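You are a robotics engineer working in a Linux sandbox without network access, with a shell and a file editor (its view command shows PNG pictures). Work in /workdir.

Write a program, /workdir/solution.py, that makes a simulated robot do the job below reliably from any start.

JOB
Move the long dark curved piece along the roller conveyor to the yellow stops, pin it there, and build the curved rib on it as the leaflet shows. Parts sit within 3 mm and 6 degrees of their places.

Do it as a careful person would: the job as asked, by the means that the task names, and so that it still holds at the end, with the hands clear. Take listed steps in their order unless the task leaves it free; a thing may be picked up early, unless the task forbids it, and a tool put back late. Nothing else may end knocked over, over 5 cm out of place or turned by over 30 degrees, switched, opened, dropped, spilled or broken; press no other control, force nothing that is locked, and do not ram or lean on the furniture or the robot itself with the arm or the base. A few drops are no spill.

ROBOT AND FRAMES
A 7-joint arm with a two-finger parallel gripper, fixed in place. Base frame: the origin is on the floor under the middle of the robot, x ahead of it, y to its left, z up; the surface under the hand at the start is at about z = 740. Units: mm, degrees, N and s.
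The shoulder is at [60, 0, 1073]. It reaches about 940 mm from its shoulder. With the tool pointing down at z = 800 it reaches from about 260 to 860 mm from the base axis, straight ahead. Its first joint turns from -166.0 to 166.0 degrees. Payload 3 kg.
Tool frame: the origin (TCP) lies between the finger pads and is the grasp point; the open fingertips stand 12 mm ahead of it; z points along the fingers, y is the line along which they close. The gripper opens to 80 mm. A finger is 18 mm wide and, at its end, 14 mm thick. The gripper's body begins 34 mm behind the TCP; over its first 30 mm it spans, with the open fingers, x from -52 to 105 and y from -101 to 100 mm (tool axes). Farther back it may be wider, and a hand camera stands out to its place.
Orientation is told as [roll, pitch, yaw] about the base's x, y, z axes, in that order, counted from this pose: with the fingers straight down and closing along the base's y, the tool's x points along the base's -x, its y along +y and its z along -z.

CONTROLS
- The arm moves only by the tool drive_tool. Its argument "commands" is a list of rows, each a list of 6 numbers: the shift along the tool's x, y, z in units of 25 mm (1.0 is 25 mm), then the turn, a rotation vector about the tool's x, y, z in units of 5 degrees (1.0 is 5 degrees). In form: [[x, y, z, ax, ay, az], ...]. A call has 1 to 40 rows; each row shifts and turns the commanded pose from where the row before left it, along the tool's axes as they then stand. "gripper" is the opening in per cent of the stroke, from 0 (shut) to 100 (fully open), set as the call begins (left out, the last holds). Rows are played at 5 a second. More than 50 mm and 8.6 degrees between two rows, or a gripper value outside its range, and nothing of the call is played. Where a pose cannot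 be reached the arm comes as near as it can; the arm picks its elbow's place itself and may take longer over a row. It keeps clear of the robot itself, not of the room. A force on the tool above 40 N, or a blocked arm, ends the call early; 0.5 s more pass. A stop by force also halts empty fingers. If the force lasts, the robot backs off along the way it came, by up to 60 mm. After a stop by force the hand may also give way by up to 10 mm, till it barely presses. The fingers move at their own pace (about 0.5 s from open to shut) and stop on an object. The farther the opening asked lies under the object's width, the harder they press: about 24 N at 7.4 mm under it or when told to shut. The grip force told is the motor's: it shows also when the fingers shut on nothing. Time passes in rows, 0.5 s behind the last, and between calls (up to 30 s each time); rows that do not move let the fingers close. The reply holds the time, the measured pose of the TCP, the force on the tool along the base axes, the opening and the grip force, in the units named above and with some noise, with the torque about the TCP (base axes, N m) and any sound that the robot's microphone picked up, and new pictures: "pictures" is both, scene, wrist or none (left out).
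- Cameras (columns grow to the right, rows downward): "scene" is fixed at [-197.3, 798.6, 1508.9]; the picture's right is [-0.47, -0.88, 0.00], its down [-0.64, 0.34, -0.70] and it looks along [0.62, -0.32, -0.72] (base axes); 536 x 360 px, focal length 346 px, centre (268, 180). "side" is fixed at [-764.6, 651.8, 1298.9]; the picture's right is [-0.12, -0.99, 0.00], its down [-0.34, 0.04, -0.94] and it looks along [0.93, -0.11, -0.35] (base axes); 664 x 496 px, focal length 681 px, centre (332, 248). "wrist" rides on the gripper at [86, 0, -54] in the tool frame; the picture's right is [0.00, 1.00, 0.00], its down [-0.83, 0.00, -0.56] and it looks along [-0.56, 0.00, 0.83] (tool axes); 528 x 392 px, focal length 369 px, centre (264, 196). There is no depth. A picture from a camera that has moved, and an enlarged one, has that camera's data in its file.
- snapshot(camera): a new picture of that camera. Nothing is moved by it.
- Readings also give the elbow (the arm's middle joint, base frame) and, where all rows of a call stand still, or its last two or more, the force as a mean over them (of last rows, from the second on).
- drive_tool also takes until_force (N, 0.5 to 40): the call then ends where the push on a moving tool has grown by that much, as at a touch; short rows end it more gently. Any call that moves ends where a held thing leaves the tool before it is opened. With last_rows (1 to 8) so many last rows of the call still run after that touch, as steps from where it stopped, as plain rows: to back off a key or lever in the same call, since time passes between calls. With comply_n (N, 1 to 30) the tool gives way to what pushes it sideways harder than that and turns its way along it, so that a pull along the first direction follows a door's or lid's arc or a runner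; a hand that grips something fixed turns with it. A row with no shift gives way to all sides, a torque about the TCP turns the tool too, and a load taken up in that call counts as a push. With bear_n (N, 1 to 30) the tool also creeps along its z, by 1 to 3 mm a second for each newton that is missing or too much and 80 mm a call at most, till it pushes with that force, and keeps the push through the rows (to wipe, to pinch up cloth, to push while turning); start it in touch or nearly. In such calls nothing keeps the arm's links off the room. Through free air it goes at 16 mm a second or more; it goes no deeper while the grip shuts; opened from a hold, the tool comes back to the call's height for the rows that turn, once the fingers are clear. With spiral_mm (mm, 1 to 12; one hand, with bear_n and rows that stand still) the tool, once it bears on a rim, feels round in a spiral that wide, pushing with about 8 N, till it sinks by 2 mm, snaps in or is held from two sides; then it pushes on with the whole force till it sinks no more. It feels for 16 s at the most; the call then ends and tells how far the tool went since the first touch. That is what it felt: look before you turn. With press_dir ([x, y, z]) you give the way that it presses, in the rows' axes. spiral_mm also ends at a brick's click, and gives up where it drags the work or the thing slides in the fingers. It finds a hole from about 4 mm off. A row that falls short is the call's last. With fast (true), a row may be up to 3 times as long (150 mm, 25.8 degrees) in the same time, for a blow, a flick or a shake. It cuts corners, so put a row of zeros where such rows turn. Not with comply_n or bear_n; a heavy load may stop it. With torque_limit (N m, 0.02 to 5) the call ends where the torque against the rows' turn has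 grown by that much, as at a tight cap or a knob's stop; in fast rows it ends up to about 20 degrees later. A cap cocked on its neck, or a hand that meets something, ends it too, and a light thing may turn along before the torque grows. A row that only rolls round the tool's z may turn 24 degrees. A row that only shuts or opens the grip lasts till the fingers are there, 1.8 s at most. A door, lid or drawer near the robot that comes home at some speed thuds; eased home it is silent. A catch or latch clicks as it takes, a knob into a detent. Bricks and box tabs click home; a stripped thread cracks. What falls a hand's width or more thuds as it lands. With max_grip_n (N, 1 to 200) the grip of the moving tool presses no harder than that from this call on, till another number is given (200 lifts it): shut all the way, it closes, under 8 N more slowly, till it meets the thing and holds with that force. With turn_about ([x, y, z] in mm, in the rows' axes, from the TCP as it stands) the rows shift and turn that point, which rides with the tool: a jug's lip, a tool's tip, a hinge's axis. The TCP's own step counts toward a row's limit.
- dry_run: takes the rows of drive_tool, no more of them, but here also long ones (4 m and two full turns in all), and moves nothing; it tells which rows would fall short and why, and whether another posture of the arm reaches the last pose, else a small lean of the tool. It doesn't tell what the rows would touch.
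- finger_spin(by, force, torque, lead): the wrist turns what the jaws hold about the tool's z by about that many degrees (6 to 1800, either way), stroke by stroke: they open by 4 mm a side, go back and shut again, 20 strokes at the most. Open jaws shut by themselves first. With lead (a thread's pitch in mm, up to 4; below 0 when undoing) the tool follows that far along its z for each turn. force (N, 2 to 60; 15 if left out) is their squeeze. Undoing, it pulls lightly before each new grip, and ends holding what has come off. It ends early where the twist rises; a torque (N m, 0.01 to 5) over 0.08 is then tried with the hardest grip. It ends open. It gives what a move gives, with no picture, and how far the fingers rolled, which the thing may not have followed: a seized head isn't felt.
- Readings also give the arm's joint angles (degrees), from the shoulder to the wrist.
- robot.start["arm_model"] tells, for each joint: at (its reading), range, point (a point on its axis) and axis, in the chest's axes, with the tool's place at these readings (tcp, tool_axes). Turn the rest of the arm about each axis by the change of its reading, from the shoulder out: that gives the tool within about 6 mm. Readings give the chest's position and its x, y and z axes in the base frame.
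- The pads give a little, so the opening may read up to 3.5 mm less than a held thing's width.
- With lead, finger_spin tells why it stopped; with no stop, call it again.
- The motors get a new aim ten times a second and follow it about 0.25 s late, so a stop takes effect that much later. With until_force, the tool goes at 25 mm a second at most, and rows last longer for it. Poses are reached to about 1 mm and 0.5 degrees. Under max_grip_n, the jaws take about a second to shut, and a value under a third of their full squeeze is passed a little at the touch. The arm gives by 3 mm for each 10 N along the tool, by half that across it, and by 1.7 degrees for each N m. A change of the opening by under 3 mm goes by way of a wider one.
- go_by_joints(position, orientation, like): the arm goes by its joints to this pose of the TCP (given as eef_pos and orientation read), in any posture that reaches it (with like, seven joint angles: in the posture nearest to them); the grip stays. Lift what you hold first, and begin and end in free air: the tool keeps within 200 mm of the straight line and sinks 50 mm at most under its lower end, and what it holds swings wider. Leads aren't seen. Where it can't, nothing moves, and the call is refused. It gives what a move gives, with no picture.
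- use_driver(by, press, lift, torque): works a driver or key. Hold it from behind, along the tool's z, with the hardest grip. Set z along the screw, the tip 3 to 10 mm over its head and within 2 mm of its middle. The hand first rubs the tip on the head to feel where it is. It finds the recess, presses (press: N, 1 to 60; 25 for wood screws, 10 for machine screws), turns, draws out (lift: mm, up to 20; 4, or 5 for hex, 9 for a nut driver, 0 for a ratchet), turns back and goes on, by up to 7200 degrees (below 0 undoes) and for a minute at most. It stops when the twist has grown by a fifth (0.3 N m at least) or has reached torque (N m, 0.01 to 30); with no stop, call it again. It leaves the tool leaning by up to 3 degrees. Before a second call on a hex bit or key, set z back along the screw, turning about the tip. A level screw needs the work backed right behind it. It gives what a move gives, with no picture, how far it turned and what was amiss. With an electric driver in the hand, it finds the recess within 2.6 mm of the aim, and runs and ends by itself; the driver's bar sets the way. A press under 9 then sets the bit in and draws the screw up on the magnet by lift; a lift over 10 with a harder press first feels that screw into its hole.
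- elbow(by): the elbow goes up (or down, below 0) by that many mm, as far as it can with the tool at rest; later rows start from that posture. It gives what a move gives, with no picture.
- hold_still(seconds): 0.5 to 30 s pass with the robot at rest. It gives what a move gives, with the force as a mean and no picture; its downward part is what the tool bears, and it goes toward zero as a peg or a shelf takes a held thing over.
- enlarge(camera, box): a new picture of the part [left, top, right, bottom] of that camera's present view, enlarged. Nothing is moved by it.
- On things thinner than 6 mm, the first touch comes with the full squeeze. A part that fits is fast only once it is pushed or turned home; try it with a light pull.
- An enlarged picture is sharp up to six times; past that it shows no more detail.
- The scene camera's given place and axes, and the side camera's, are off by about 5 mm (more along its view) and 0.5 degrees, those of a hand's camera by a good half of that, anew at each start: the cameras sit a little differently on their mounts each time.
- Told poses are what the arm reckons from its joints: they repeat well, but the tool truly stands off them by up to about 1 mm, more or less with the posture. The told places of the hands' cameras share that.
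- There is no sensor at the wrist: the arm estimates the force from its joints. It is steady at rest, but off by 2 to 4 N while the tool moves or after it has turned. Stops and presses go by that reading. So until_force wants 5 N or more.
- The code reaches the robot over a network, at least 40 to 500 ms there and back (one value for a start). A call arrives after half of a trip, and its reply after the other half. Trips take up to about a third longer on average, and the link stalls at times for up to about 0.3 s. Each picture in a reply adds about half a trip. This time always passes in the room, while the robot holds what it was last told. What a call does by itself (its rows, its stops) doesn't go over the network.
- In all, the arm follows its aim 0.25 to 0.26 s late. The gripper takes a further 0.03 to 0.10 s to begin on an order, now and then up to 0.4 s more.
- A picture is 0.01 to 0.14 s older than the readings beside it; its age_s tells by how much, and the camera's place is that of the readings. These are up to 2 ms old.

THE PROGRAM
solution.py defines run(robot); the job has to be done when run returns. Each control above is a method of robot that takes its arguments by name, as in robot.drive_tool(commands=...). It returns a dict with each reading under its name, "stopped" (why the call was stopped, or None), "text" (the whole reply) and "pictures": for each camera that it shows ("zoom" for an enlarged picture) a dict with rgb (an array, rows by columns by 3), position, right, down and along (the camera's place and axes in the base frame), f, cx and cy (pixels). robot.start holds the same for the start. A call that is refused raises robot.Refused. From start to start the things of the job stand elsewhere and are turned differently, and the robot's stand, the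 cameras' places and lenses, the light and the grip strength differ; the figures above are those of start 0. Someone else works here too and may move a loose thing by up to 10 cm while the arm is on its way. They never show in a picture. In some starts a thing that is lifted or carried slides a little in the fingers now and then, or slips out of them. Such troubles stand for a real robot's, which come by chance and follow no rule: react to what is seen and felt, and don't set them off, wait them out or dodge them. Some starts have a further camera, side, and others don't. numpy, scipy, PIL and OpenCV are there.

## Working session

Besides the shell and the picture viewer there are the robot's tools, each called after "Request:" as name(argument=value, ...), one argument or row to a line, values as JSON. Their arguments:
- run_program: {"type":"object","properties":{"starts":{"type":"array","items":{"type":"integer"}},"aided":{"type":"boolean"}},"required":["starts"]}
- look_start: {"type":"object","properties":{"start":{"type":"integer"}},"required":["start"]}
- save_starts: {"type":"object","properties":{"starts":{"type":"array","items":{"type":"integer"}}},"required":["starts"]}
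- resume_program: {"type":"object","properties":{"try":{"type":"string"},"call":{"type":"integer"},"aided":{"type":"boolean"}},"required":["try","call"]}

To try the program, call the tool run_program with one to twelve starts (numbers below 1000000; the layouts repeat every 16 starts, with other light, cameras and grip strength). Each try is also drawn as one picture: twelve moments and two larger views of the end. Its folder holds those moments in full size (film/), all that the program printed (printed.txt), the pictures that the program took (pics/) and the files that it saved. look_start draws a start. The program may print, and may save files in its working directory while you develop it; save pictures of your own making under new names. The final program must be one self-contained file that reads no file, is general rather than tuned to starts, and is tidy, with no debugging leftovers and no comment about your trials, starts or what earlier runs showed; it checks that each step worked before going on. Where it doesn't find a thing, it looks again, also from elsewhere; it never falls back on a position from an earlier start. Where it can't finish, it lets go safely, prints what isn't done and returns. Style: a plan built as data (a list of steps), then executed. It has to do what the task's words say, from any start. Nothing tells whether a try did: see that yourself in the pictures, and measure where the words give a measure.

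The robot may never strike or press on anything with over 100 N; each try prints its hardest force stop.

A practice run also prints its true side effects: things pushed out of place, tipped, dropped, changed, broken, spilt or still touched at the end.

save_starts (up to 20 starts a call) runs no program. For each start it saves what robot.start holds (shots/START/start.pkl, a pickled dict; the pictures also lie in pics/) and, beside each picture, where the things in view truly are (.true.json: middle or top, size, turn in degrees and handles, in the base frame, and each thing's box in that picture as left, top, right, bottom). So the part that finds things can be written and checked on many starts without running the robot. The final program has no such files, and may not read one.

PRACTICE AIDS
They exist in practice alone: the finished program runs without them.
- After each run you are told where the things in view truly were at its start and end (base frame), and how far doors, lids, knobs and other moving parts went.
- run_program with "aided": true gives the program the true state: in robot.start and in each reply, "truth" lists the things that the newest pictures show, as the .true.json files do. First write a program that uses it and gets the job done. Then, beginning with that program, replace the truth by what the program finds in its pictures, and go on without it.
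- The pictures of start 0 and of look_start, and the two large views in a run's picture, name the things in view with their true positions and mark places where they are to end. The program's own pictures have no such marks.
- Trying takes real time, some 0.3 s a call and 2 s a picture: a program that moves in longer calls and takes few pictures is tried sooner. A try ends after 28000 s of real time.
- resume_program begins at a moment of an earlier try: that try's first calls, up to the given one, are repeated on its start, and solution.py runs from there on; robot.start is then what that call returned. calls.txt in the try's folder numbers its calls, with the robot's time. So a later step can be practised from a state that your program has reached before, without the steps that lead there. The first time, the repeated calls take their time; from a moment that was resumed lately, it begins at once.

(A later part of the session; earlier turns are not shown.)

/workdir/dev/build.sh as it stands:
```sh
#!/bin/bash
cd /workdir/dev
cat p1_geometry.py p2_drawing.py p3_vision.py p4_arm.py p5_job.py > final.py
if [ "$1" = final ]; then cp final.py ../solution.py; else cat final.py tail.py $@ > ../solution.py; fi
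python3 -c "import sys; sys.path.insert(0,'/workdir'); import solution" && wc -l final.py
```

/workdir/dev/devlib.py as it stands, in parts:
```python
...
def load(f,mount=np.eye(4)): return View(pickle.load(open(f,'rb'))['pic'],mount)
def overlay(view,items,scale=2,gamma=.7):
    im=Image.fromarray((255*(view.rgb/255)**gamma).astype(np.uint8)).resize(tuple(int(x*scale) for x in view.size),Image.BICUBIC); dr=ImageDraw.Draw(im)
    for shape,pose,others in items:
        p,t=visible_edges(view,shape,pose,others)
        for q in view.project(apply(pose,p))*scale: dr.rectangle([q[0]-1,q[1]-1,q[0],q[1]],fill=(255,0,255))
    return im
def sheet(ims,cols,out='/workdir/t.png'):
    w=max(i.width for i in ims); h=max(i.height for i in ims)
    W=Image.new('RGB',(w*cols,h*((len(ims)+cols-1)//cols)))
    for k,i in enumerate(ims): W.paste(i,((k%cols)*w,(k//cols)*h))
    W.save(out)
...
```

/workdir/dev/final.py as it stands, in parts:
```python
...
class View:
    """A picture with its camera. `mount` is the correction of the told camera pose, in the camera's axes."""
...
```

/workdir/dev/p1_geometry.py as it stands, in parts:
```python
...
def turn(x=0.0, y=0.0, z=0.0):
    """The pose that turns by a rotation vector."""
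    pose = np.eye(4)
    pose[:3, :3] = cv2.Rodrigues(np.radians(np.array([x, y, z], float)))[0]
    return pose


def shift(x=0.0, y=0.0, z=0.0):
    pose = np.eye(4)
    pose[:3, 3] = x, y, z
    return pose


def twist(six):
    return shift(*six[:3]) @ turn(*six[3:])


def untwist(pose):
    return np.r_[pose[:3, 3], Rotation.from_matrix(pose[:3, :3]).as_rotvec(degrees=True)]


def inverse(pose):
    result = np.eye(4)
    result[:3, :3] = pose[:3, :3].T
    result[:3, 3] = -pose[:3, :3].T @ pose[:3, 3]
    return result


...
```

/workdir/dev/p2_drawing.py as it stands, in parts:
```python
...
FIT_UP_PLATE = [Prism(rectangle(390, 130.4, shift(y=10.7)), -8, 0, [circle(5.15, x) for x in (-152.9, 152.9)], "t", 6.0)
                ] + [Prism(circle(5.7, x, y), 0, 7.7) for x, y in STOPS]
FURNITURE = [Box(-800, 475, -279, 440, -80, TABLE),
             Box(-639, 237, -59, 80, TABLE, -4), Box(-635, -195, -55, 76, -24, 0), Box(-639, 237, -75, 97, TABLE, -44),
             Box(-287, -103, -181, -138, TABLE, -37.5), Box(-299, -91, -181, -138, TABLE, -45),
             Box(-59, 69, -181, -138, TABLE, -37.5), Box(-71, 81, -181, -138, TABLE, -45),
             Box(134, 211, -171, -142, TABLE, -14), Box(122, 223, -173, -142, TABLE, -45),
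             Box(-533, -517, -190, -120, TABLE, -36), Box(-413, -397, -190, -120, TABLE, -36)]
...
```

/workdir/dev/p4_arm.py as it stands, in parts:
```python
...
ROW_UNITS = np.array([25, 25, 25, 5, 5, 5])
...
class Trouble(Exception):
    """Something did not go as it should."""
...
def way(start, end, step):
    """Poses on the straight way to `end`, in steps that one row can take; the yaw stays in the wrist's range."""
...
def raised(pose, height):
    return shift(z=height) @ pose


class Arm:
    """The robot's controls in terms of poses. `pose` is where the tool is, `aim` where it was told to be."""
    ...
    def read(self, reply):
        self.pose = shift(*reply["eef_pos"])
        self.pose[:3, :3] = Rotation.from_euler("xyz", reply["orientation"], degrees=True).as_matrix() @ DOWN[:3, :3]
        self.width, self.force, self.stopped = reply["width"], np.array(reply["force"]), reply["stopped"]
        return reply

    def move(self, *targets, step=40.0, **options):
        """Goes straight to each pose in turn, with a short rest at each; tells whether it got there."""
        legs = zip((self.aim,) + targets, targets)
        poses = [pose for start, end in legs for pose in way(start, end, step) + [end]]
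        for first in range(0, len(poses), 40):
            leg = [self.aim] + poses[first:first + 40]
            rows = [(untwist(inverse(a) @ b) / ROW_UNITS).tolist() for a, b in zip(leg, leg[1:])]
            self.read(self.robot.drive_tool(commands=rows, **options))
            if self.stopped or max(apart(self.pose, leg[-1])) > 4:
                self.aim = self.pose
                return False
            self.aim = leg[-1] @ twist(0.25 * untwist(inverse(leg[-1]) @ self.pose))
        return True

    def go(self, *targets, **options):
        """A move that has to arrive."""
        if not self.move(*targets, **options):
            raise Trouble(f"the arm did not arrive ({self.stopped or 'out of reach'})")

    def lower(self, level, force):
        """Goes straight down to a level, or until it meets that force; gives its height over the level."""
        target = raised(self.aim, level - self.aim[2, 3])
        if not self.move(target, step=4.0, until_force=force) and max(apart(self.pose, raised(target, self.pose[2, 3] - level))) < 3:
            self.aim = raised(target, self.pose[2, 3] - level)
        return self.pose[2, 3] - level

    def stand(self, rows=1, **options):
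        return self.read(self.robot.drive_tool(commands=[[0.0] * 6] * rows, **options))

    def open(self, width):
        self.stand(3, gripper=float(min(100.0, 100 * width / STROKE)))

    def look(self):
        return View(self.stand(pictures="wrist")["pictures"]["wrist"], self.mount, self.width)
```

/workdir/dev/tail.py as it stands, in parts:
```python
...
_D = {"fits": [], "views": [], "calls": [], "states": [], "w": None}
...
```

Request:
run_program(
  starts=[0],
)

```text
start 0: the program ran to its end; ended at 196 s after 112 calls; force stops 0; side effects: rib web3 is still touched; picture: runs/011_start0/film.png
truly, at the start (base frame, mm): long dark curved piece middle [327.0, 730.0, 792.0], turned -45.0 degrees; short curved strip middle [153.0, 597.0, 744.0], turned -50.0 degrees; web plate middle [333.0, 501.0, 771.0], turned 45.0 degrees; web plate middle [366.0, 469.0, 771.0], turned 45.0 degrees; web plate middle [398.0, 436.0, 771.0], turned 45.0 degrees; web plate middle [431.0, 404.0, 771.0], turned 45.0 degrees; fixing lug middle [491.0, 344.0, 764.0], turned 45.0 degrees; lifting eye middle [523.0, 311.0, 773.0], turned 45.0 degrees; fixing lug middle [556.0, 278.0, 764.0], turned 45.0 degrees; locating pin middle [623.0, 265.0, 764.0], turned -60.0 degrees; locating pin middle [556.0, 178.0, 764.0], turned -176.0 degrees
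truly, at the end (base frame, mm): long dark curved piece middle [641.0, 435.0, 792.0], turned -45.0 degrees; short curved strip middle [153.0, 597.0, 744.0], turned -50.0 degrees; web plate middle [333.0, 501.0, 771.0], turned 45.0 degrees; web plate middle [366.0, 469.0, 771.0], turned 45.0 degrees; web plate middle [630.0, 469.0, 834.0], turned 49.0 degrees; web plate middle [578.0, 507.0, 816.0], turned 57.0 degrees; fixing lug middle [491.0, 344.0, 764.0], turned 45.0 degrees; lifting eye middle [523.0, 311.0, 773.0], turned 45.0 degrees; fixing lug middle [556.0, 278.0, 764.0], turned 45.0 degrees; locating pin middle [741.0, 319.0, 800.0], turned -65.0 degrees; locating pin middle [525.0, 535.0, 800.0], turned -156.0 degrees; conveyor roller middle [484.0, 590.0, 776.0], turned to 1507.5 degrees (shut 0.0, open 360.0); conveyor roller middle [456.0, 619.0, 776.0], turned to 787.6 degrees (shut 0.0, open 360.0); curved rib leaflet middle [760.0, 703.0, 873.0], turned -49.0 degrees; conveyor roller middle [428.0, 647.0, 776.0], turned to 744.7 degrees (shut 0.0, open 360.0); conveyor roller middle [400.0, 675.0, 776.0], turned to 753.7 degrees (shut 0.0, open 360.0)
truly, parts that move: conveyor roller turns from 0 (shut) to 360 (open) degrees: 0 at the start, 0 to 1507.5 on the way, 1507.5 at the end; conveyor roller turns from 0 (shut) to 360 (open) degrees: 0 at the start, -0.3 to 787.6 on the way, 787.6 at the end; conveyor roller turns from 0 (shut) to 360 (open) degrees: 0 at the start, 0 to 744.7 on the way, 744.7 at the end; conveyor roller turns from 0 (shut) to 360 (open) degrees: 0 at the start, 0 to 1507.5 on the way, 1507.5 at the end; conveyor roller turns from 0 (shut) to 360 (open) degrees: -0 at the start, -0.1 to 753.7 on the way, 753.7 at the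 end; conveyor roller turns from 0 (shut) to 360 (open) degrees: -0 at the start, -0.5 to 763 on the way, 763 at the end; conveyor roller turns from 0 (shut) to 360 (open) degrees: -0 at the start, -0.8 to -0 on the way, -0.8 at the end; conveyor roller turns from 0 (shut) to 360 (open) degrees: -0.4 at the start, -0.4 to -0.4 on the way, -0.4 at the end
 5.8 f [ 1.   0.5 -1.2]  
        err [ 0.19 -0.27 -0.28] [0.01 0.15 0.04]
  c104 t186 [-31.28  26.99  63.06] lean 0.4 yaw 9.5 st 651 w 5.8 f [ 1.1  0.7 -1.2]  mean force: [1.17, 0.75, -1.27]
   fit#39 WEB_SHAPE v[32] sup 0.89 at [-31.05  25.71  29.87   0.02  -0.08  94.04] moved [ 0.58  0.   -0.69  0.03 -0.16 -0.01]
   fit#40 LONG_SHAPE v[32] sup 0.97 at [ 0.52 27.46 -0.02  0.    0.   -0.01] moved [ 0.31 -0.03  0.1   0.    0.    0.02]
  c105 t187 [-31.35  27.77  52.16] lean 0.4 yaw 9.5 st 652 w 5.8 f [1.9 0.  0.5]  
        err [ 0.22  0.05 -0.59] [ 0.04 -0.01  0.05]
  c106 t189 [-31.21  27.49  48.76] lean 0.4 yaw 9.5 st 652 w 5.8 f [-2.6 -0.4 -0.6] stopped in row 5: the force on the tool changed by 
  c107 t190 [-31.21  27.2   60.46] lean 0.4 yaw 9.5 st 652 w 5.8 f [-0.5 -0.5 -4.5]  
        err [-0.2 -0.2 -0.3] [0. 0. 0.]
  c108 t191 [-31.21  27.34  62.56] lean 0.4 yaw 9.5 st 652 w 5.8 f [-0.6 -0.4 -3.9]  
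        err [ 0.02 -0.35 -0.19] [ 0.04 -0.01  0.05]
  c109 t192 [-31.28  27.41  62.56] lean 0.4 yaw 9.5 st 652 w 5.8 f [-0.7 -0.2 -4.1]  mean force: [-0.61, -0.2, -4.1]
   fit#41 WEB_SHAPE v[33] sup 0.84 at [-31.11  26.01  29.71   0.23  -0.24  93.98] moved [ 0.34 -0.01 -0.34 -0.02 -0.23  0.06]
   fit#42 LONG_SHAPE v[33] sup 0.97 at [ 0.57 27.46 -0.1   0.    0.   -0.03] moved [ 0.05  0.   -0.08  0.    0.   -0.02]
  c110 t193 [-31.49  28.19  52.76] lean 0.4 yaw 9.5 st 653 w 5.8 f [-1.3 -1.1 -1.1]  
        err [0.17 0.21 0.43] [ 0.01 -0.25  0.09]
  c111 t194 [-31.35  27.91  49.26] lean 0.4 yaw 9.5 st 653 w 5.8 f [-1.1 -0.7  1. ] stopped in row 4: the force on the tool changed by 
  c112 t195 [-31.49  27.2   60.66] lean 0.4 yaw 9.5 st 652 w 5.8 f [ 1.1 -0.3 -3. ]  
        err [-0.6 -0.4 -0.6] [0. 0. 0.]
!! trouble: the web plate does not go in
Not done: web 2: the web plate does not go in
........................................................................................................................................................................................................
........................................................................................................................................................................................................
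........................................................................................................................................................................................................
TROUBLES ['web 2: the web plate does not go in'] cpu 21 calls 113 views 34
```

```bash
cd /workdir; grep -A200 '== web 1' runs/011_start0/printed.txt | sed -e 's/mean force.*//' | cut -c1-170 | head -75; grep '  err' runs/011_start0/printed.txt | python3 -c "
import sys,re,numpy as np
A=np.array([[float(x) for x in re.findall(r'-?\d+\.\d*',l)] for l in sys.stdin]); print(A.std(0).round(2),abs(A).max(0))"
cat > dev/show.py <<'E'
"""show.py run cols scale fit#... : overlays of logged fits (prefix v for plain views)"""
import sys
from devlib import *
FIXED=FURNITURE+FIT_UP_PLATE
def logof(run):
    import glob
    return pickle.load(open(glob.glob(f'/workdir/runs/{run}*/log.pkl')[0],'rb'))
def viewof(D,n,cam=None):
    pic,a=D['views'][n]; v=View(pic,*a)
    if cam is not None: v.pose=cam
    return v
def fitof(D,k):
    f=D['fits'][k]; vs=[viewof(D,n,c) for n,c in zip(f['views'],f['cams'])]
    return f,vs,globals()[f['shape']],[(globals()[s],p) for s,p in f['others']]
if __name__=='__main__':
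    D=logof(sys.argv[1]); sc=float(sys.argv[3]); ims=[]
    for a in sys.argv[4:]:
        if a[0]=='v': ims.append(overlay(viewof(D,int(a[1:])),[],sc,.85)); continue
        f,vs,shape,oth=fitof(D,int(a))
        for v in vs: ims.append(overlay(v,[(shape,f['pose'],oth+v.fingers)],sc,.85))
    sheet(ims,int(sys.argv[2]))
E
cd dev; python3 show.py 011 2 1.6 36 37 39 41
```

```text
== web 1 (call 76, cpu 20)
  c77 t148 [153.37   1.24  73.46] lean 0.4 yaw 14.7 st 664 w 20.5 f [ 1.3 -1.4 -1.3]  
  c78 t150 [-126.96 -159.08   48.16] lean 0.2 yaw -2.8 st 462 w 20.5 f [1.  0.  0.2]  
        err [-0.17  0.76  0.46] [0.2  0.1  0.24]
  c79 t151 [-126.68 -158.94   47.96] lean 0.2 yaw -2.8 st 462 w 20.5 f [0.9 0.  0.1]  
   fit#32 WEB_SHAPE v[27] sup 0.91 at [-125.94 -159.25  -37.32    0.      0.     89.98] moved [ 0.25 -0.36 -0.02  0.    0.   -0.02]
  c80 t152 [-126.82 -158.52   27.96] lean 0.2 yaw -2.8 st 464 w 20.5 f [2.1 1.2 0. ]  
        err [-0.1   1.14  0.28] [0.2  0.1  0.22]
  c81 t155 [-126.18 -158.02   -2.84] lean 0.2 yaw -2.7 st 469 w 20.5 f [-2.7 -2.4  0.5]  
        err [ 0.72  0.76 -0.52] [0.15 0.08 0.16]
  c82 t156 [-126.18 -158.02   -2.74] lean 0.2 yaw -2.7 st 469 w 5.6 f [-2.  -2.1  0.8]  
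  c83 t157 [-126.54 -157.25   11.56] lean 0.2 yaw -2.8 st 468 w 5.6 f [-0.4 -2.  -1.3]  
        err [ 0.3  0.8 -0.7] [0. 0. 0.]
  c84 t160 [-94.28  18.93  62.86] lean 0.2 yaw 13.0 st 639 w 5.6 f [-3.1 -2.7 -2.4]  
        err [ 0.18 -0.58 -0.19] [-0.2  -0.   -0.15]
  c85 t160 [-94.28  18.79  63.06] lean 0.2 yaw 12.9 st 639 w 5.6 f [-3.2 -2.7 -2. ]  
   fit#33 WEB_SHAPE v[28] sup 0.95 at [-93.76  17.77  28.87  -0.27  -0.56 102.31] moved [ 0.13  0.08 -0.55  0.8  -0.05  0.  ]
   fit#34 LONG_SHAPE v[28] sup 0.95 at [ 0.5  27.36 -0.15  0.    0.   -0.  ] moved [-0.23 -0.83  0.89  0.    0.    0.01]
  c86 t161 [-95.12  18.65  53.46] lean 0.7 yaw 12.8 st 639 w 5.6 f [-1.2 -3.2 -0.8]  
        err [0.01 0.19 0.07] [ 0.1  -0.05 -0.04]
  c87 t163 [-95.27  18.65  42.26] lean 0.7 yaw 12.8 st 640 w 5.8 f [0.2 0.5 0.5] stopped in row 6: the force on the tool changed by 
  c88 t165 [-95.27  18.65  42.16] lean 0.8 yaw 12.8 st 640 w 19.6 f [ 0.4  0.4 -0.7]  
  c89 t166 [-94.91  19.    92.36] lean 0.8 yaw 12.8 st 640 w 19.6 f [1.3 0.6 0.3]  
        err [0.41 0.24 0.1 ] [-0.02 -0.04 -0.03]
  c90 t167 [-95.05  19.    92.16] lean 0.7 yaw 12.8 st 639 w 19.6 f [1.4 0.8 0.4]  
   fit#35 WEB_SHAPE v[29] sup 0.92 at [-94.59  16.51   8.72  -0.31   0.06 102.08] moved [-0.68 -0.05  0.87 -0.13  0.24 -0.14]
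== web 2 (call 90, cpu 21)
  c91 t168 [-95.05  19.    92.16] lean 0.7 yaw 12.8 st 639 w 19.6 f [1.4 1.1 0.1]  
  c92 t170 [-172.07 -159.13   46.76] lean 0.3 yaw -7.3 st 465 w 19.6 f [ 1.2  1.1 -0.6]  
        err [ 0.42  0.1  -0.94] [ 0.2  -0.2   0.04]
  c93 t171 [-172.29 -159.06   47.06] lean 0.3 yaw -7.2 st 465 w 19.6 f [ 1.9  1.7 -0.6]  
   fit#36 WEB_SHAPE v[30] sup 0.87 at [-171.8  -159.26  -37.44    0.      0.     89.71] moved [ 0.24 -0.5  -0.14  0.    0.   -0.29]
  c94 t172 [-172.29 -158.64   27.36] lean 0.3 yaw -7.2 st 467 w 19.6 f [1.2 1.1 0.4]  
        err [ 0.1   0.78 -0.21] [ 0.2  -0.2  -0.35]
  c95 t174 [-171.93 -159.28   -2.44] lean 0.3 yaw -7.2 st 471 w 19.6 f [-1.8 -0.1 -0.3]  
        err [-0.13 -0.12 -0.01] [ 0.15 -0.15 -0.27]
  c96 t176 [-172.   -159.35   -2.54] lean 0.3 yaw -7.7 st 471 w 5.8 f [-2.1 -0.5 -0.4]  
  c97 t177 [-171.93 -159.13   12.16] lean 0.3 yaw -7.7 st 469 w 5.8 f [ 1.1  0.2 -2. ]  
        err [ 0.2  0.1 -0.3] [0. 0. 0.]
  c98 t179 [-30.79  26.21  63.46] lean 0.1 yaw 9.5 st 649 w 5.8 f [-1.7  0.5 -1.5]  
        err [ 0.54 -0.43 -0.79] [-0.1   0.1   0.11]
  c99 t180 [-31.14  26.    63.66] lean 0.2 yaw 9.5 st 649 w 5.8 f [-1.4  0.6 -1.3]  
   fit#37 WEB_SHAPE v[31] sup 0.92 at [-31.3   25.72  29.79   0.4   -0.21  94.05] moved [ 0.76  0.06 -0.93  0.11 -0.45 -0.04]
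   fit#38 LONG_SHAPE v[31] sup 0.98 at [ 0.21 27.5  -0.12  0.    0.   -0.03] moved [-0.28  0.14  0.03  0.    0.   -0.03]
  c100 t182 [-31.28  26.99  52.96] lean 0.2 yaw 9.5 st 650 w 5.8 f [-1.7  0.2 -0.8]  
        err [ 0.29 -0.37 -0.38] [-0.09 -0.35  0.04]
  c101 t183 [-30.93  27.2   48.96] lean 0.4 yaw 9.5 st 652 w 5.8 f [ 0.  -0.4 -0.6] stopped in row 4: the force on the tool changed by 
  c102 t184 [-30.86  26.99  60.36] lean 0.4 yaw 9.5 st 651 w 5.8 f [ 1.   0.8 -1.6]  
        err [-0.1 -0.2 -0.6] [0. 0. 0.]
  c103 t185 [-31.42  26.99  63.06] lean 0.4 yaw 9.5 st 651 w 5.8 f [ 1.   0.5 -1.2]  
        err [ 0.19 -0.27 -0.28] [0.01 0.15 0.04]
  c104 t186 [-31.28  26.99  63.06] lean 0.4 yaw 9.5 st 651 w 5.8 f [ 1.1  0.7 -1.2]  
   fit#39 WEB_SHAPE v[32] sup 0.89 at [-31.05  25.71  29.87   0.02  -0.08  94.04] moved [ 0.58  0.   -0.69  0.03 -0.16 -0.01]
   fit#40 LONG_SHAPE v[32] sup 0.97 at [ 0.52 27.46 -0.02  0.    0.   -0.01] moved [ 0.31 -0.03  0.1   0.    0.    0.02]
  c105 t187 [-31.35  27.77  52.16] lean 0.4 yaw 9.5 st 652 w 5.8 f [1.9 0.  0.5]  
        err [ 0.22  0.05 -0.59] [ 0.04 -0.01  0.05]
  c106 t189 [-31.21  27.49  48.76] lean 0.4 yaw 9.5 st 652 w 5.8 f [-2.6 -0.4 -0.6] stopped in row 5: the force on the tool changed by 
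  c107 t190 [-31.21  27.2   60.46] lean 0.4 yaw 9.5 st 652 w 5.8 f [-0.5 -0.5 -4.5]  
        err [-0.2 -0.2 -0.3] [0. 0. 0.]
  c108 t191 [-31.21  27.34  62.56] lean 0.4 yaw 9.5 st 652 w 5.8 f [-0.6 -0.4 -3.9]  
        err [ 0.02 -0.35 -0.19] [ 0.04 -0.01  0.05]
  c109 t192 [-31.28  27.41  62.56] lean 0.4 yaw 9.5 st 652 w 5.8 f [-0.7 -0.2 -4.1]  
   fit#41 WEB_SHAPE v[33] sup 0.84 at [-31.11  26.01  29.71   0.23  -0.24  93.98] moved [ 0.34 -0.01 -0.34 -0.02 -0.23  0.06]
   fit#42 LONG_SHAPE v[33] sup 0.97 at [ 0.57 27.46 -0.1   0.    0.   -0.03] moved [ 0.05  0.   -0.08  0.    0.   -0.02]
  c110 t193 [-31.49  28.19  52.76] lean 0.4 yaw 9.5 st 653 w 5.8 f [-1.3 -1.1 -1.1]  
        err [0.17 0.21 0.43] [ 0.01 -0.25  0.09]
  c111 t194 [-31.35  27.91  49.26] lean 0.4 yaw 9.5 st 653 w 5.8 f [-1.1 -0.7  1. ] stopped in row 4: the force on the tool changed by 
  c112 t195 [-31.49  27.2   60.66] lean 0.4 yaw 9.5 st 652 w 5.8 f [ 1.1 -0.3 -3. ]  
        err [-0.6 -0.4 -0.6] [0. 0. 0.]
!! trouble: the web plate does not go in
Not done: web 2: the web plate does not go in
..........................................................................................................................................................................
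..........................................................................................................................................................................
..........................................................................................................................................................................
TROUBLES ['web 2: the web plate does not go in'] cpu 21 calls 113 views 34
[0.36 0.38 0.4  0.13 0.15 0.14] [0.86 1.14 0.94 0.3  0.35 0.35]
```

View /workdir/t.png

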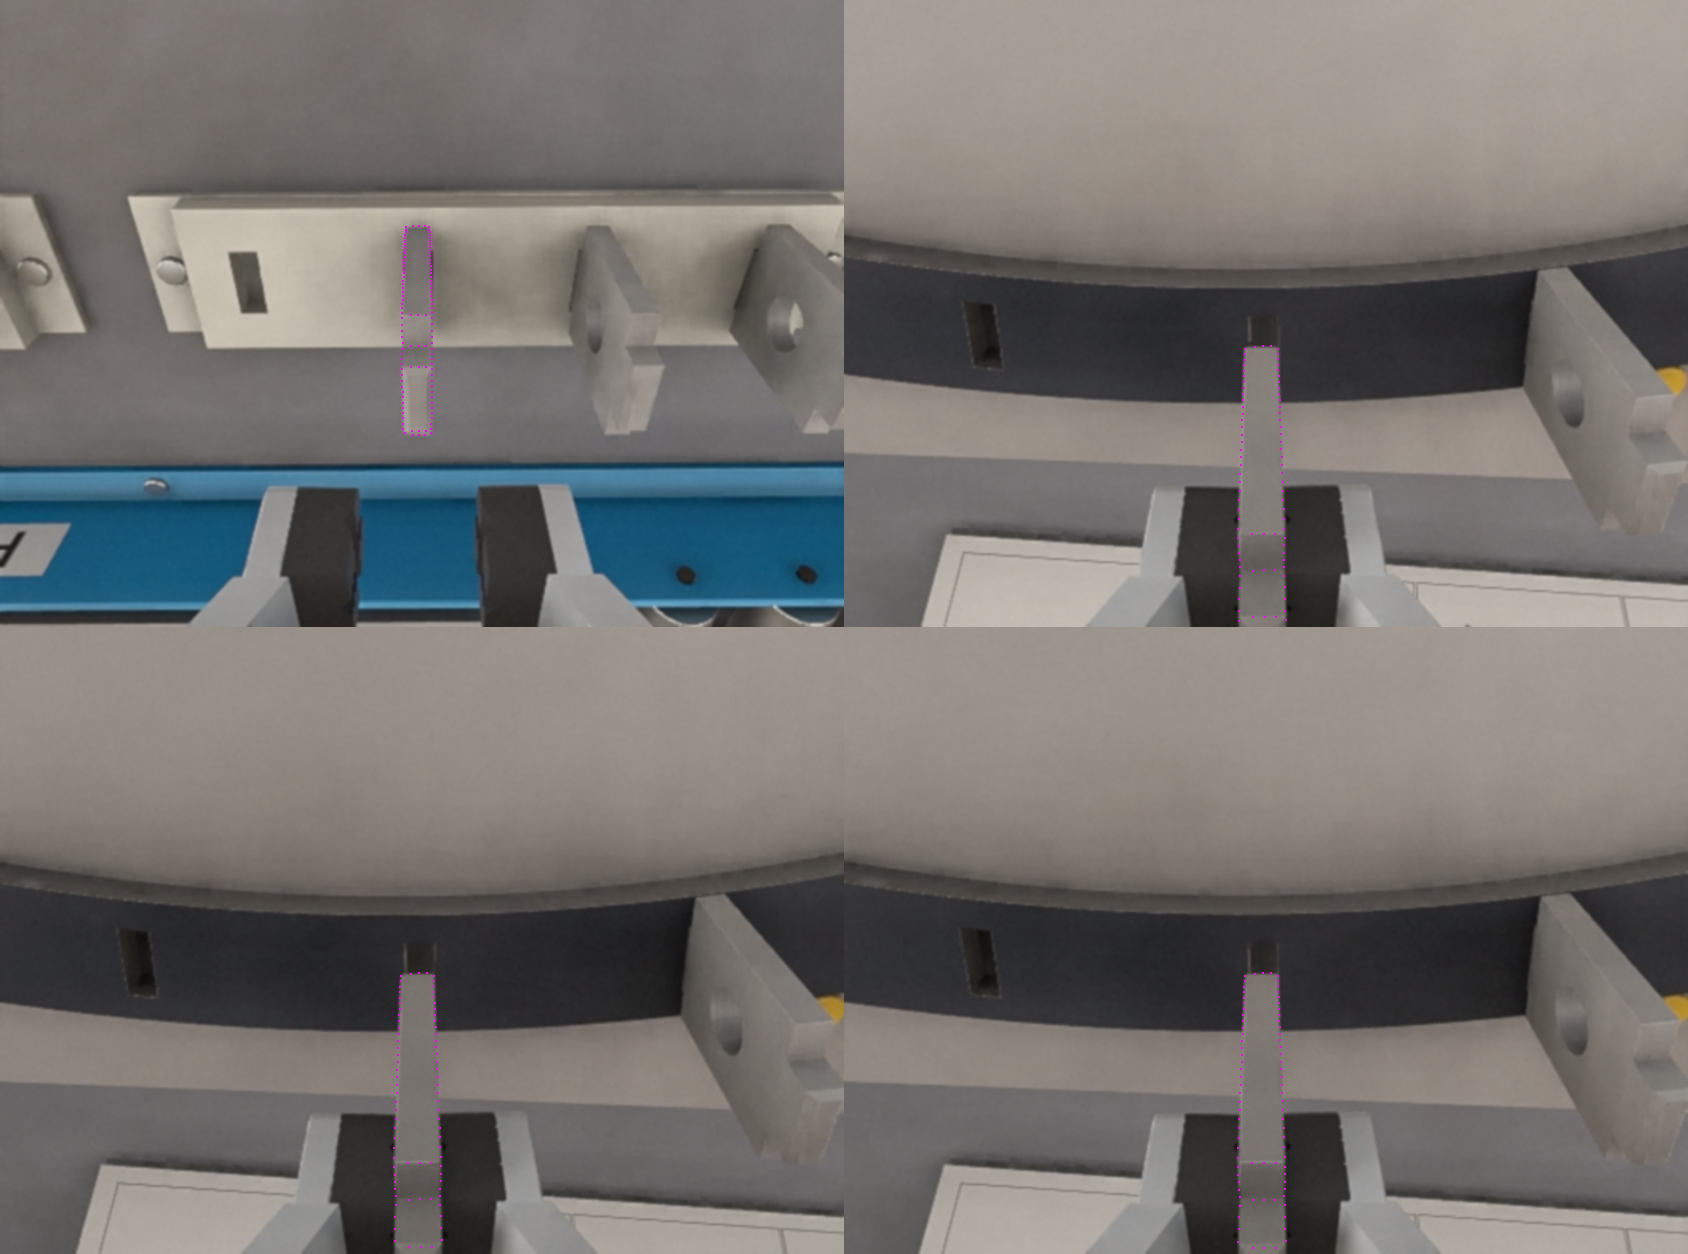

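```bash
cd /workdir/dev; cat > x1.py <<'E'
def _run(robot):
    A=Arm(robot); F=shift(632.8,427.24,788.17)@turn(z=-45.05)
    class W: station=F
    _D['w']=W
    T0=A.pose
    def sp(dx,dy,**k):
        A.go(T0@shift(dx,dy,0),step=10); A.lower(T0[2,3]-14,6.0); t=A.stand()['t']
        r=A.read(robot.drive_tool(commands=[[0.]*6]*2,**k)); print('SPIRAL',dx,dy,k,r['t']-t,r['text'][-420:].replace('\n',' | '))
        A.aim=A.pose; P=A.pose
        A.go(raised(A.aim,12),step=6)
        return P
    P=sp(0,0,bear_n=12,spiral_mm=3)
    print('true',untwist(inverse(T0)@P))
    C=T0@shift(*untwist(inverse(T0)@P)[:2],0); zs=P[2,3]
    for dx,dy in ((0,0),(.7,0),(1.4,0),(-.7,0),(-1.4,0),(0,.7),(0,1.4),(0,-.7),(0,-1.4)):
        A.go(C@shift(dx,dy,0),step=10); e=untwist(inverse(C)@A.pose)[:2]
        h=A.lower(zs-8,20.0)-8; print('PLAIN',dx,dy,'real',e,'height',round(h,2),untwist(inverse(C)@A.pose)[:2])
        A.go(raised(A.aim,12),step=6)
    T0=C
    sp(2.5,0,bear_n=12,spiral_mm=4); sp(-1,2,bear_n=12,spiral_mm=4); sp(1.3,0,bear_n=15,comply_n=2); sp(0,0,bear_n=12,spiral_mm=4)
    A.look()
E
./build.sh x1.py
```

```text
995 final.py
```

Request:
resume_program(
  try="011_start0",
  call=100,
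)

```text
start 0: the program ran to its end; ended at 201 s after 8 calls; force stops 0; side effects: rib web3 is still touched; picture: runs/012_start0/film.png
truly, at the start (base frame, mm): long dark curved piece middle [327.0, 730.0, 792.0], turned -45.0 degrees; short curved strip middle [153.0, 597.0, 744.0], turned -50.0 degrees; web plate middle [333.0, 501.0, 771.0], turned 45.0 degrees; web plate middle [366.0, 469.0, 771.0], turned 45.0 degrees; web plate middle [398.0, 436.0, 771.0], turned 45.0 degrees; web plate middle [431.0, 404.0, 771.0], turned 45.0 degrees; fixing lug middle [491.0, 344.0, 764.0], turned 45.0 degrees; lifting eye middle [523.0, 311.0, 773.0], turned 45.0 degrees; fixing lug middle [556.0, 278.0, 764.0], turned 45.0 degrees; locating pin middle [623.0, 265.0, 764.0], turned -60.0 degrees; locating pin middle [556.0, 178.0, 764.0], turned -176.0 degrees
truly, at the end (base frame, mm): long dark curved piece middle [641.0, 434.0, 792.0], turned -45.0 degrees; short curved strip middle [153.0, 597.0, 744.0], turned -50.0 degrees; web plate middle [333.0, 501.0, 771.0], turned 45.0 degrees; web plate middle [366.0, 469.0, 771.0], turned 45.0 degrees; web plate middle [629.0, 467.0, 820.0], turned 49.0 degrees; web plate middle [578.0, 506.0, 816.0], turned 57.0 degrees; fixing lug middle [491.0, 344.0, 764.0], turned 45.0 degrees; lifting eye middle [523.0, 311.0, 773.0], turned 45.0 degrees; fixing lug middle [556.0, 278.0, 764.0], turned 45.0 degrees; locating pin middle [741.0, 319.0, 800.0], turned -60.0 degrees; locating pin middle [525.0, 535.0, 800.0], turned -150.0 degrees; conveyor roller middle [484.0, 590.0, 776.0], turned to 1507.5 degrees (shut 0.0, open 360.0); conveyor roller middle [456.0, 619.0, 776.0], turned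 to 787.6 degrees (shut 0.0, open 360.0); curved rib leaflet middle [760.0, 703.0, 873.0], turned -49.0 degrees; conveyor roller middle [428.0, 647.0, 776.0], turned to 744.7 degrees (shut 0.0, open 360.0); conveyor roller middle [400.0, 675.0, 776.0], turned to 753.7 degrees (shut 0.0, open 360.0)
truly, parts that move: conveyor roller turns from 0 (shut) to 360 (open) degrees: 0 at the start, 0 to 1507.5 on the way, 1507.5 at the end; conveyor roller turns from 0 (shut) to 360 (open) degrees: 0 at the start, -0.3 to 787.6 on the way, 787.6 at the end; conveyor roller turns from 0 (shut) to 360 (open) degrees: 0 at the start, 0 to 744.7 on the way, 744.7 at the end; conveyor roller turns from 0 (shut) to 360 (open) degrees: 0 at the start, 0 to 1507.5 on the way, 1507.5 at the end; conveyor roller turns from 0 (shut) to 360 (open) degrees: -0 at the start, -0.1 to 753.7 on the way, 753.7 at the end; conveyor roller turns from 0 (shut) to 360 (open) degrees: -0 at the start, -0.5 to 763 on the way, 763 at the end; conveyor roller turns from 0 (shut) to 360 (open) degrees: -0 at the start, -0.8 to -0 on the way, -0.8 at the end; conveyor roller turns from 0 (shut) to 360 (open) degrees: -0.4 at the start, -0.4 to -0.4 on the way, -0.4 at the end
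8.33] lean 0.4 yaw 9.5 st 652 w 5.8 f [ 0.1  0.7 -0.3] stopped in row 3: the force on the tool changed by 
  c3 t184 [-31.25  27.24  48.53] lean 0.4 yaw 9.5 st 652 w 5.8 f [-0.3  1.  -0.6]  mean force: [0.16, 0.98, -0.57]
  c4 t196 [-30.12  25.97  42.73] lean 0.7 yaw 10.0 st 649 w 5.8 f [-0.8  0.1 -1.2] stopped in row 2: it sank and bears again, or is h mean force: [0.14, 0.06, 6.01] the tool went since the first touch: [-0.1, -1.4, 0.1]
SPIRAL 0 0 {'bear_n': 12, 'spiral_mm': 3} 11.199999999999989  24.1 | joint angles: [30.9, 50.9, 11.1, 78.1, -10.1, 51.7, -5.0] | elbow: [306.0, 166.0, 1209.1] | joints allow a turn about the tool's z of: [140.0, -220.0] | the tool went since the first touch: [-0.1, -1.4, 0.1] | chest position: [0.1, -0.0, 1072.9] | chest axes: [[1.0, 0.0, 0.0], [0.0, 1.0, 0.0], [0.0, 0.0, 1.0]] | stopped in row 2: it sank and bears again, or is held from two sides; the commanded pose is now the measured one
  c5 t197 [-29.2   25.9   54.93] lean 0.6 yaw 10.0 st 648 w 5.8 f [ 0.  -1.  -2.8]  
        err [ 0.6 -0.7  0.2] [ 0.1 -0.  -0. ]
true [ 1.16 -1.16 10.19 -0.4  -0.3  -0.4 ]
  c6 t198 [-29.9   25.33  52.23] lean 0.2 yaw 9.6 st 648 w 5.8 f [ 1.  -0.7 -2.2]  
        err [-0.32 -0.56 -0.69] [ 0.1 -0.1 -0. ]
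  c7 t200 [-30.68  26.53  42.23] lean 0.2 yaw 9.6 st 650 w 5.8 f [-8.3 -3.  13.5]  
PLAIN 0 0 real [ 0.63 -0.14] height -0.5 [-0.6   0.52]
  c8 t201 [-30.68  26.11  46.33] lean 0.4 yaw 9.6 st 649 w 5.8 f [-1.5  2.4 -2.7]  
Traceback (most recent call last):
  File "solution.py", line 1057, in run
    _run(robot)
    ~~~~^^^^^^^
  File "solution.py", line 1082, in _run
    A.go(raised(A.aim,12),step=6)
    ~~~~^^^^^^^^^^^^^^^^^^^^^^^^^
  File "solution.py", line 679, in go
    raise Trouble(f"the arm did not arrive ({self.stopped or 'out of reach'})")
<run_path>.Trouble: the arm did not arrive (out of reach)

........................................................................................................................................................................................................
........................................................................................................................................................................................................
........................................................................................................................................................................................................
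TROUBLES None cpu 0 calls 9 views 0
```

```bash
cd /workdir; ls runs; grep -E 'SPIRAL|PLAIN|true' runs/012*/printed.txt | cut -c1-520
```

```text
002_start1
003_start0
004_start0
005_start0
006_start0
007_start0
008_start0
009_start0
010_start0
011_start0
012_start0
SPIRAL 0 0 {'bear_n': 12, 'spiral_mm': 3} 11.199999999999989  24.1 | joint angles: [30.9, 50.9, 11.1, 78.1, -10.1, 51.7, -5.0] | elbow: [306.0, 166.0, 1209.1] | joints allow a turn about the tool's z of: [140.0, -220.0] | the tool went since the first touch: [-0.1, -1.4, 0.1] | chest position: [0.1, -0.0, 1072.9] | chest axes: [[1.0, 0.0, 0.0], [0.0, 1.0, 0.0], [0.0, 0.0, 1.0]] | stopped in row 2: it sank and bears again, or is held from two sides; the commanded pose is now the measured one
true [ 1.16 -1.16 10.19 -0.4  -0.3  -0.4 ]
PLAIN 0 0 real [ 0.63 -0.14] height -0.5 [-0.6   0.52]
```

```bash
cd /workdir/dev; cat > edit.py <<'E'
def sub(f,a,b,n=1):
    s=open(f).read(); assert s.count(a)>=1,(f,a); open(f,'w').write(s.replace(a,b) if n==0 else s.replace(a,b,n))
def cut(f,a,b,new=''):
    s=open(f).read(); i=s.index(a); j=s.index(b,i) if b else len(s); open(f,'w').write(s[:i]+new+s[j:])
E
python3 - <<'E'
from edit import *
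cut('p4_arm.py','    def move(','    def stand(','''    def move(self, *targets, step=40.0, **options):
        """Goes straight to each pose in turn, with a short rest at each; tells whether it got there."""
        legs = zip((self.aim,) + targets, targets)
        poses = [pose for start, end in legs for pose in way(start, end, step) + [end]]
        for first in range(0, len(poses), 40):
            leg = [self.aim] + poses[first:first + 40]
            rows = [(untwist(inverse(a) @ b) / ROW_UNITS).tolist() for a, b in zip(leg, leg[1:])]
            reply = self.read(self.robot.drive_tool(commands=rows, **options))
            self.aim = self.pose if self.stopped or "out of reach" in reply["text"] else leg[-1]
            miss = untwist(inverse(leg[-1]) @ self.pose)
            if self.stopped or np.abs(miss).max() > 3:
                return False
            if "until_force" not in options:
                self.aim = self.aim @ twist(0.25 * miss)
        return True

    def go(self, *targets, **options):
        """A move that has to arrive."""
        if not self.move(*targets, **options):
            raise Trouble(f"the arm did not arrive ({self.stopped or 'blocked or out of reach'})")

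    def lower(self, level, force):
        """Goes straight down to a level, or until it meets that force; gives its height over the level."""
        target = raised(self.aim, level - self.aim[2, 3])
        self.move(target, step=4.0, until_force=force)
        if self.stopped:
            self.aim = raised(target, self.pose[2, 3] - level)
        return self.pose[2, 3] - level

''')
sub('x1.py','A.lower(zs-8,20.0)-8','A.lower(zs-12,15.0)-12')
sub('x1.py',"""        A.go(raised(A.aim,12),step=6)
    T0=C""","""        A.go(raised(A.aim,C[2,3]-A.aim[2,3]),step=6)
    T0=C""")
sub('x1.py',"A.look()","A.look()")
sub('x1.py',"C=T0@shift(*untwist(inverse(T0)@P)[:2],0)","C=T0@shift(.8,-.3,0)")
E
./build.sh x1.py
```

```text
998 final.py
```

Request:
resume_program(
  try="011_start0",
  call=100,
)

```text
start 0: the program ran to its end; ended at 252 s after 47 calls; force stops 0; side effects: rib web3 is still touched; picture: runs/013_start0/film.png
truly, at the start (base frame, mm): long dark curved piece middle [327.0, 730.0, 792.0], turned -45.0 degrees; short curved strip middle [153.0, 597.0, 744.0], turned -50.0 degrees; web plate middle [333.0, 501.0, 771.0], turned 45.0 degrees; web plate middle [366.0, 469.0, 771.0], turned 45.0 degrees; web plate middle [398.0, 436.0, 771.0], turned 45.0 degrees; web plate middle [431.0, 404.0, 771.0], turned 45.0 degrees; fixing lug middle [491.0, 344.0, 764.0], turned 45.0 degrees; lifting eye middle [523.0, 311.0, 773.0], turned 45.0 degrees; fixing lug middle [556.0, 278.0, 764.0], turned 45.0 degrees; locating pin middle [623.0, 265.0, 764.0], turned -60.0 degrees; locating pin middle [556.0, 178.0, 764.0], turned -176.0 degrees
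truly, at the end (base frame, mm): long dark curved piece middle [640.0, 434.0, 792.0], turned -45.0 degrees; short curved strip middle [153.0, 597.0, 744.0], turned -50.0 degrees; web plate middle [333.0, 501.0, 771.0], turned 45.0 degrees; web plate middle [366.0, 469.0, 771.0], turned 45.0 degrees; web plate middle [628.0, 467.0, 820.0], turned 49.0 degrees; web plate middle [577.0, 506.0, 816.0], turned 57.0 degrees; fixing lug middle [491.0, 344.0, 764.0], turned 45.0 degrees; lifting eye middle [523.0, 311.0, 773.0], turned 45.0 degrees; fixing lug middle [556.0, 278.0, 764.0], turned 45.0 degrees; locating pin middle [740.0, 319.0, 800.0], turned -56.0 degrees; locating pin middle [524.0, 535.0, 800.0], turned -144.0 degrees; conveyor roller middle [484.0, 590.0, 776.0], turned to 1507.5 degrees (shut 0.0, open 360.0); conveyor roller middle [456.0, 619.0, 776.0], turned to 787.6 degrees (shut 0.0, open 360.0); curved rib leaflet middle [760.0, 703.0, 873.0], turned -49.0 degrees; conveyor roller middle [428.0, 647.0, 776.0], turned to 744.7 degrees (shut 0.0, open 360.0); conveyor roller middle [400.0, 675.0, 776.0], turned to 753.7 degrees (shut 0.0, open 360.0)
truly, parts that move: conveyor roller turns from 0 (shut) to 360 (open) degrees: 1507.5 at the start, 1507.5 to 1507.5 on the way, 1507.5 at the end; conveyor roller turns from 0 (shut) to 360 (open) degrees: 787.6 at the start, 787.6 to 787.6 on the way, 787.6 at the end; conveyor roller turns from 0 (shut) to 360 (open) degrees: 744.7 at the start, 744.7 to 744.7 on the way, 744.7 at the end; conveyor roller turns from 0 (shut) to 360 (open) degrees: 753.7 at the start, 753.7 to 753.7 on the way, 753.7 at the end
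3] lean 0.2 yaw 9.5 st 647 w 5.8 f [ 0.5  2.3 -0.5]  
        err [-0.2  0.1  0.1] [0.  0.  0.1]
  c43 t247 [-30.75  25.75  52.53] lean 0.4 yaw 9.6 st 649 w 5.8 f [-0.2  1.6  0.9]  
        err [ 0.65  0.48 -0.4 ] [-0.2  0.  -0.1]
  c44 t249 [-30.68  25.68  42.83] lean 0.4 yaw 9.6 st 649 w 5.8 f [-0.7 -0.7  0.6] stopped in row 5: the force on the tool changed by 
  c45 t250 [-30.68  25.68  42.83] lean 0.4 yaw 9.6 st 649 w 5.8 f [-0.3 -0.7  0.6]  mean force: [-0.43, -0.74, 0.56]
  c46 t250 [-30.68  25.68  42.73] lean 0.3 yaw 9.6 st 649 w 5.8 f [-4.8 -4.6 12.5]  mean force: [-4.06, -3.91, 9.86]
SPIRAL 1.3 0 {'bear_n': 15, 'comply_n': 2} 1.0 7.1, 830.9] | orientation: [0.3, -0.1, 49.0] | force: [-4.8, -4.6, 12.5] | mean force: [-4.06, -3.91, 9.86] | torque: [0.06, 0.08, 0.21] | width: 5.8 | finger_force: 24.5 | joint angles: [31.2, 51.1, 10.9, 77.7, -10.3, 52.2, -4.6] | elbow: [305.8, 167.0, 1207.9] | joints allow a turn about the tool's z of: [140.0, -220.0] | chest position: [-0.3, -0.3, 1072.9] | chest axes: [[1.0, 0.0, 0.0004], [0.0, 1.0, 0.0003], [-0.0004, -0.0003, 1.0]]
  c47 t252 [-31.11  25.68  46.63] lean 0.4 yaw 9.6 st 649 w 5.8 f [ 0.1 -0.8 -1.1]  
Traceback (most recent call last):
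  File "solution.py", line 1060, in run
    _run(robot)
    ~~~~^^^^^^^
  File "solution.py", line 1087, in _run
    sp(2.5,0,bear_n=12,spiral_mm=4); sp(-1,2,bear_n=12,spiral_mm=4); sp(1.3,0,bear_n=15,comply_n=2); sp(0,0,bear_n=12,spiral_mm=4)
                                                                     ~~^^^^^^^^^^^^^^^^^^^^^^^^^^^^
  File "solution.py", line 1077, in sp
    A.go(raised(A.aim,12),step=6)
    ~~~~^^^^^^^^^^^^^^^^^^^^^^^^^
  File "solution.py", line 681, in go
    raise Trouble(f"the arm did not arrive ({self.stopped or 'blocked or out of reach'})")
<run_path>.Trouble: the arm did not arrive (blocked or out of reach)

........................................................................................................................................................................................................
........................................................................................................................................................................................................
........................................................................................................................................................................................................
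TROUBLES None cpu 1 calls 48 views 0
```

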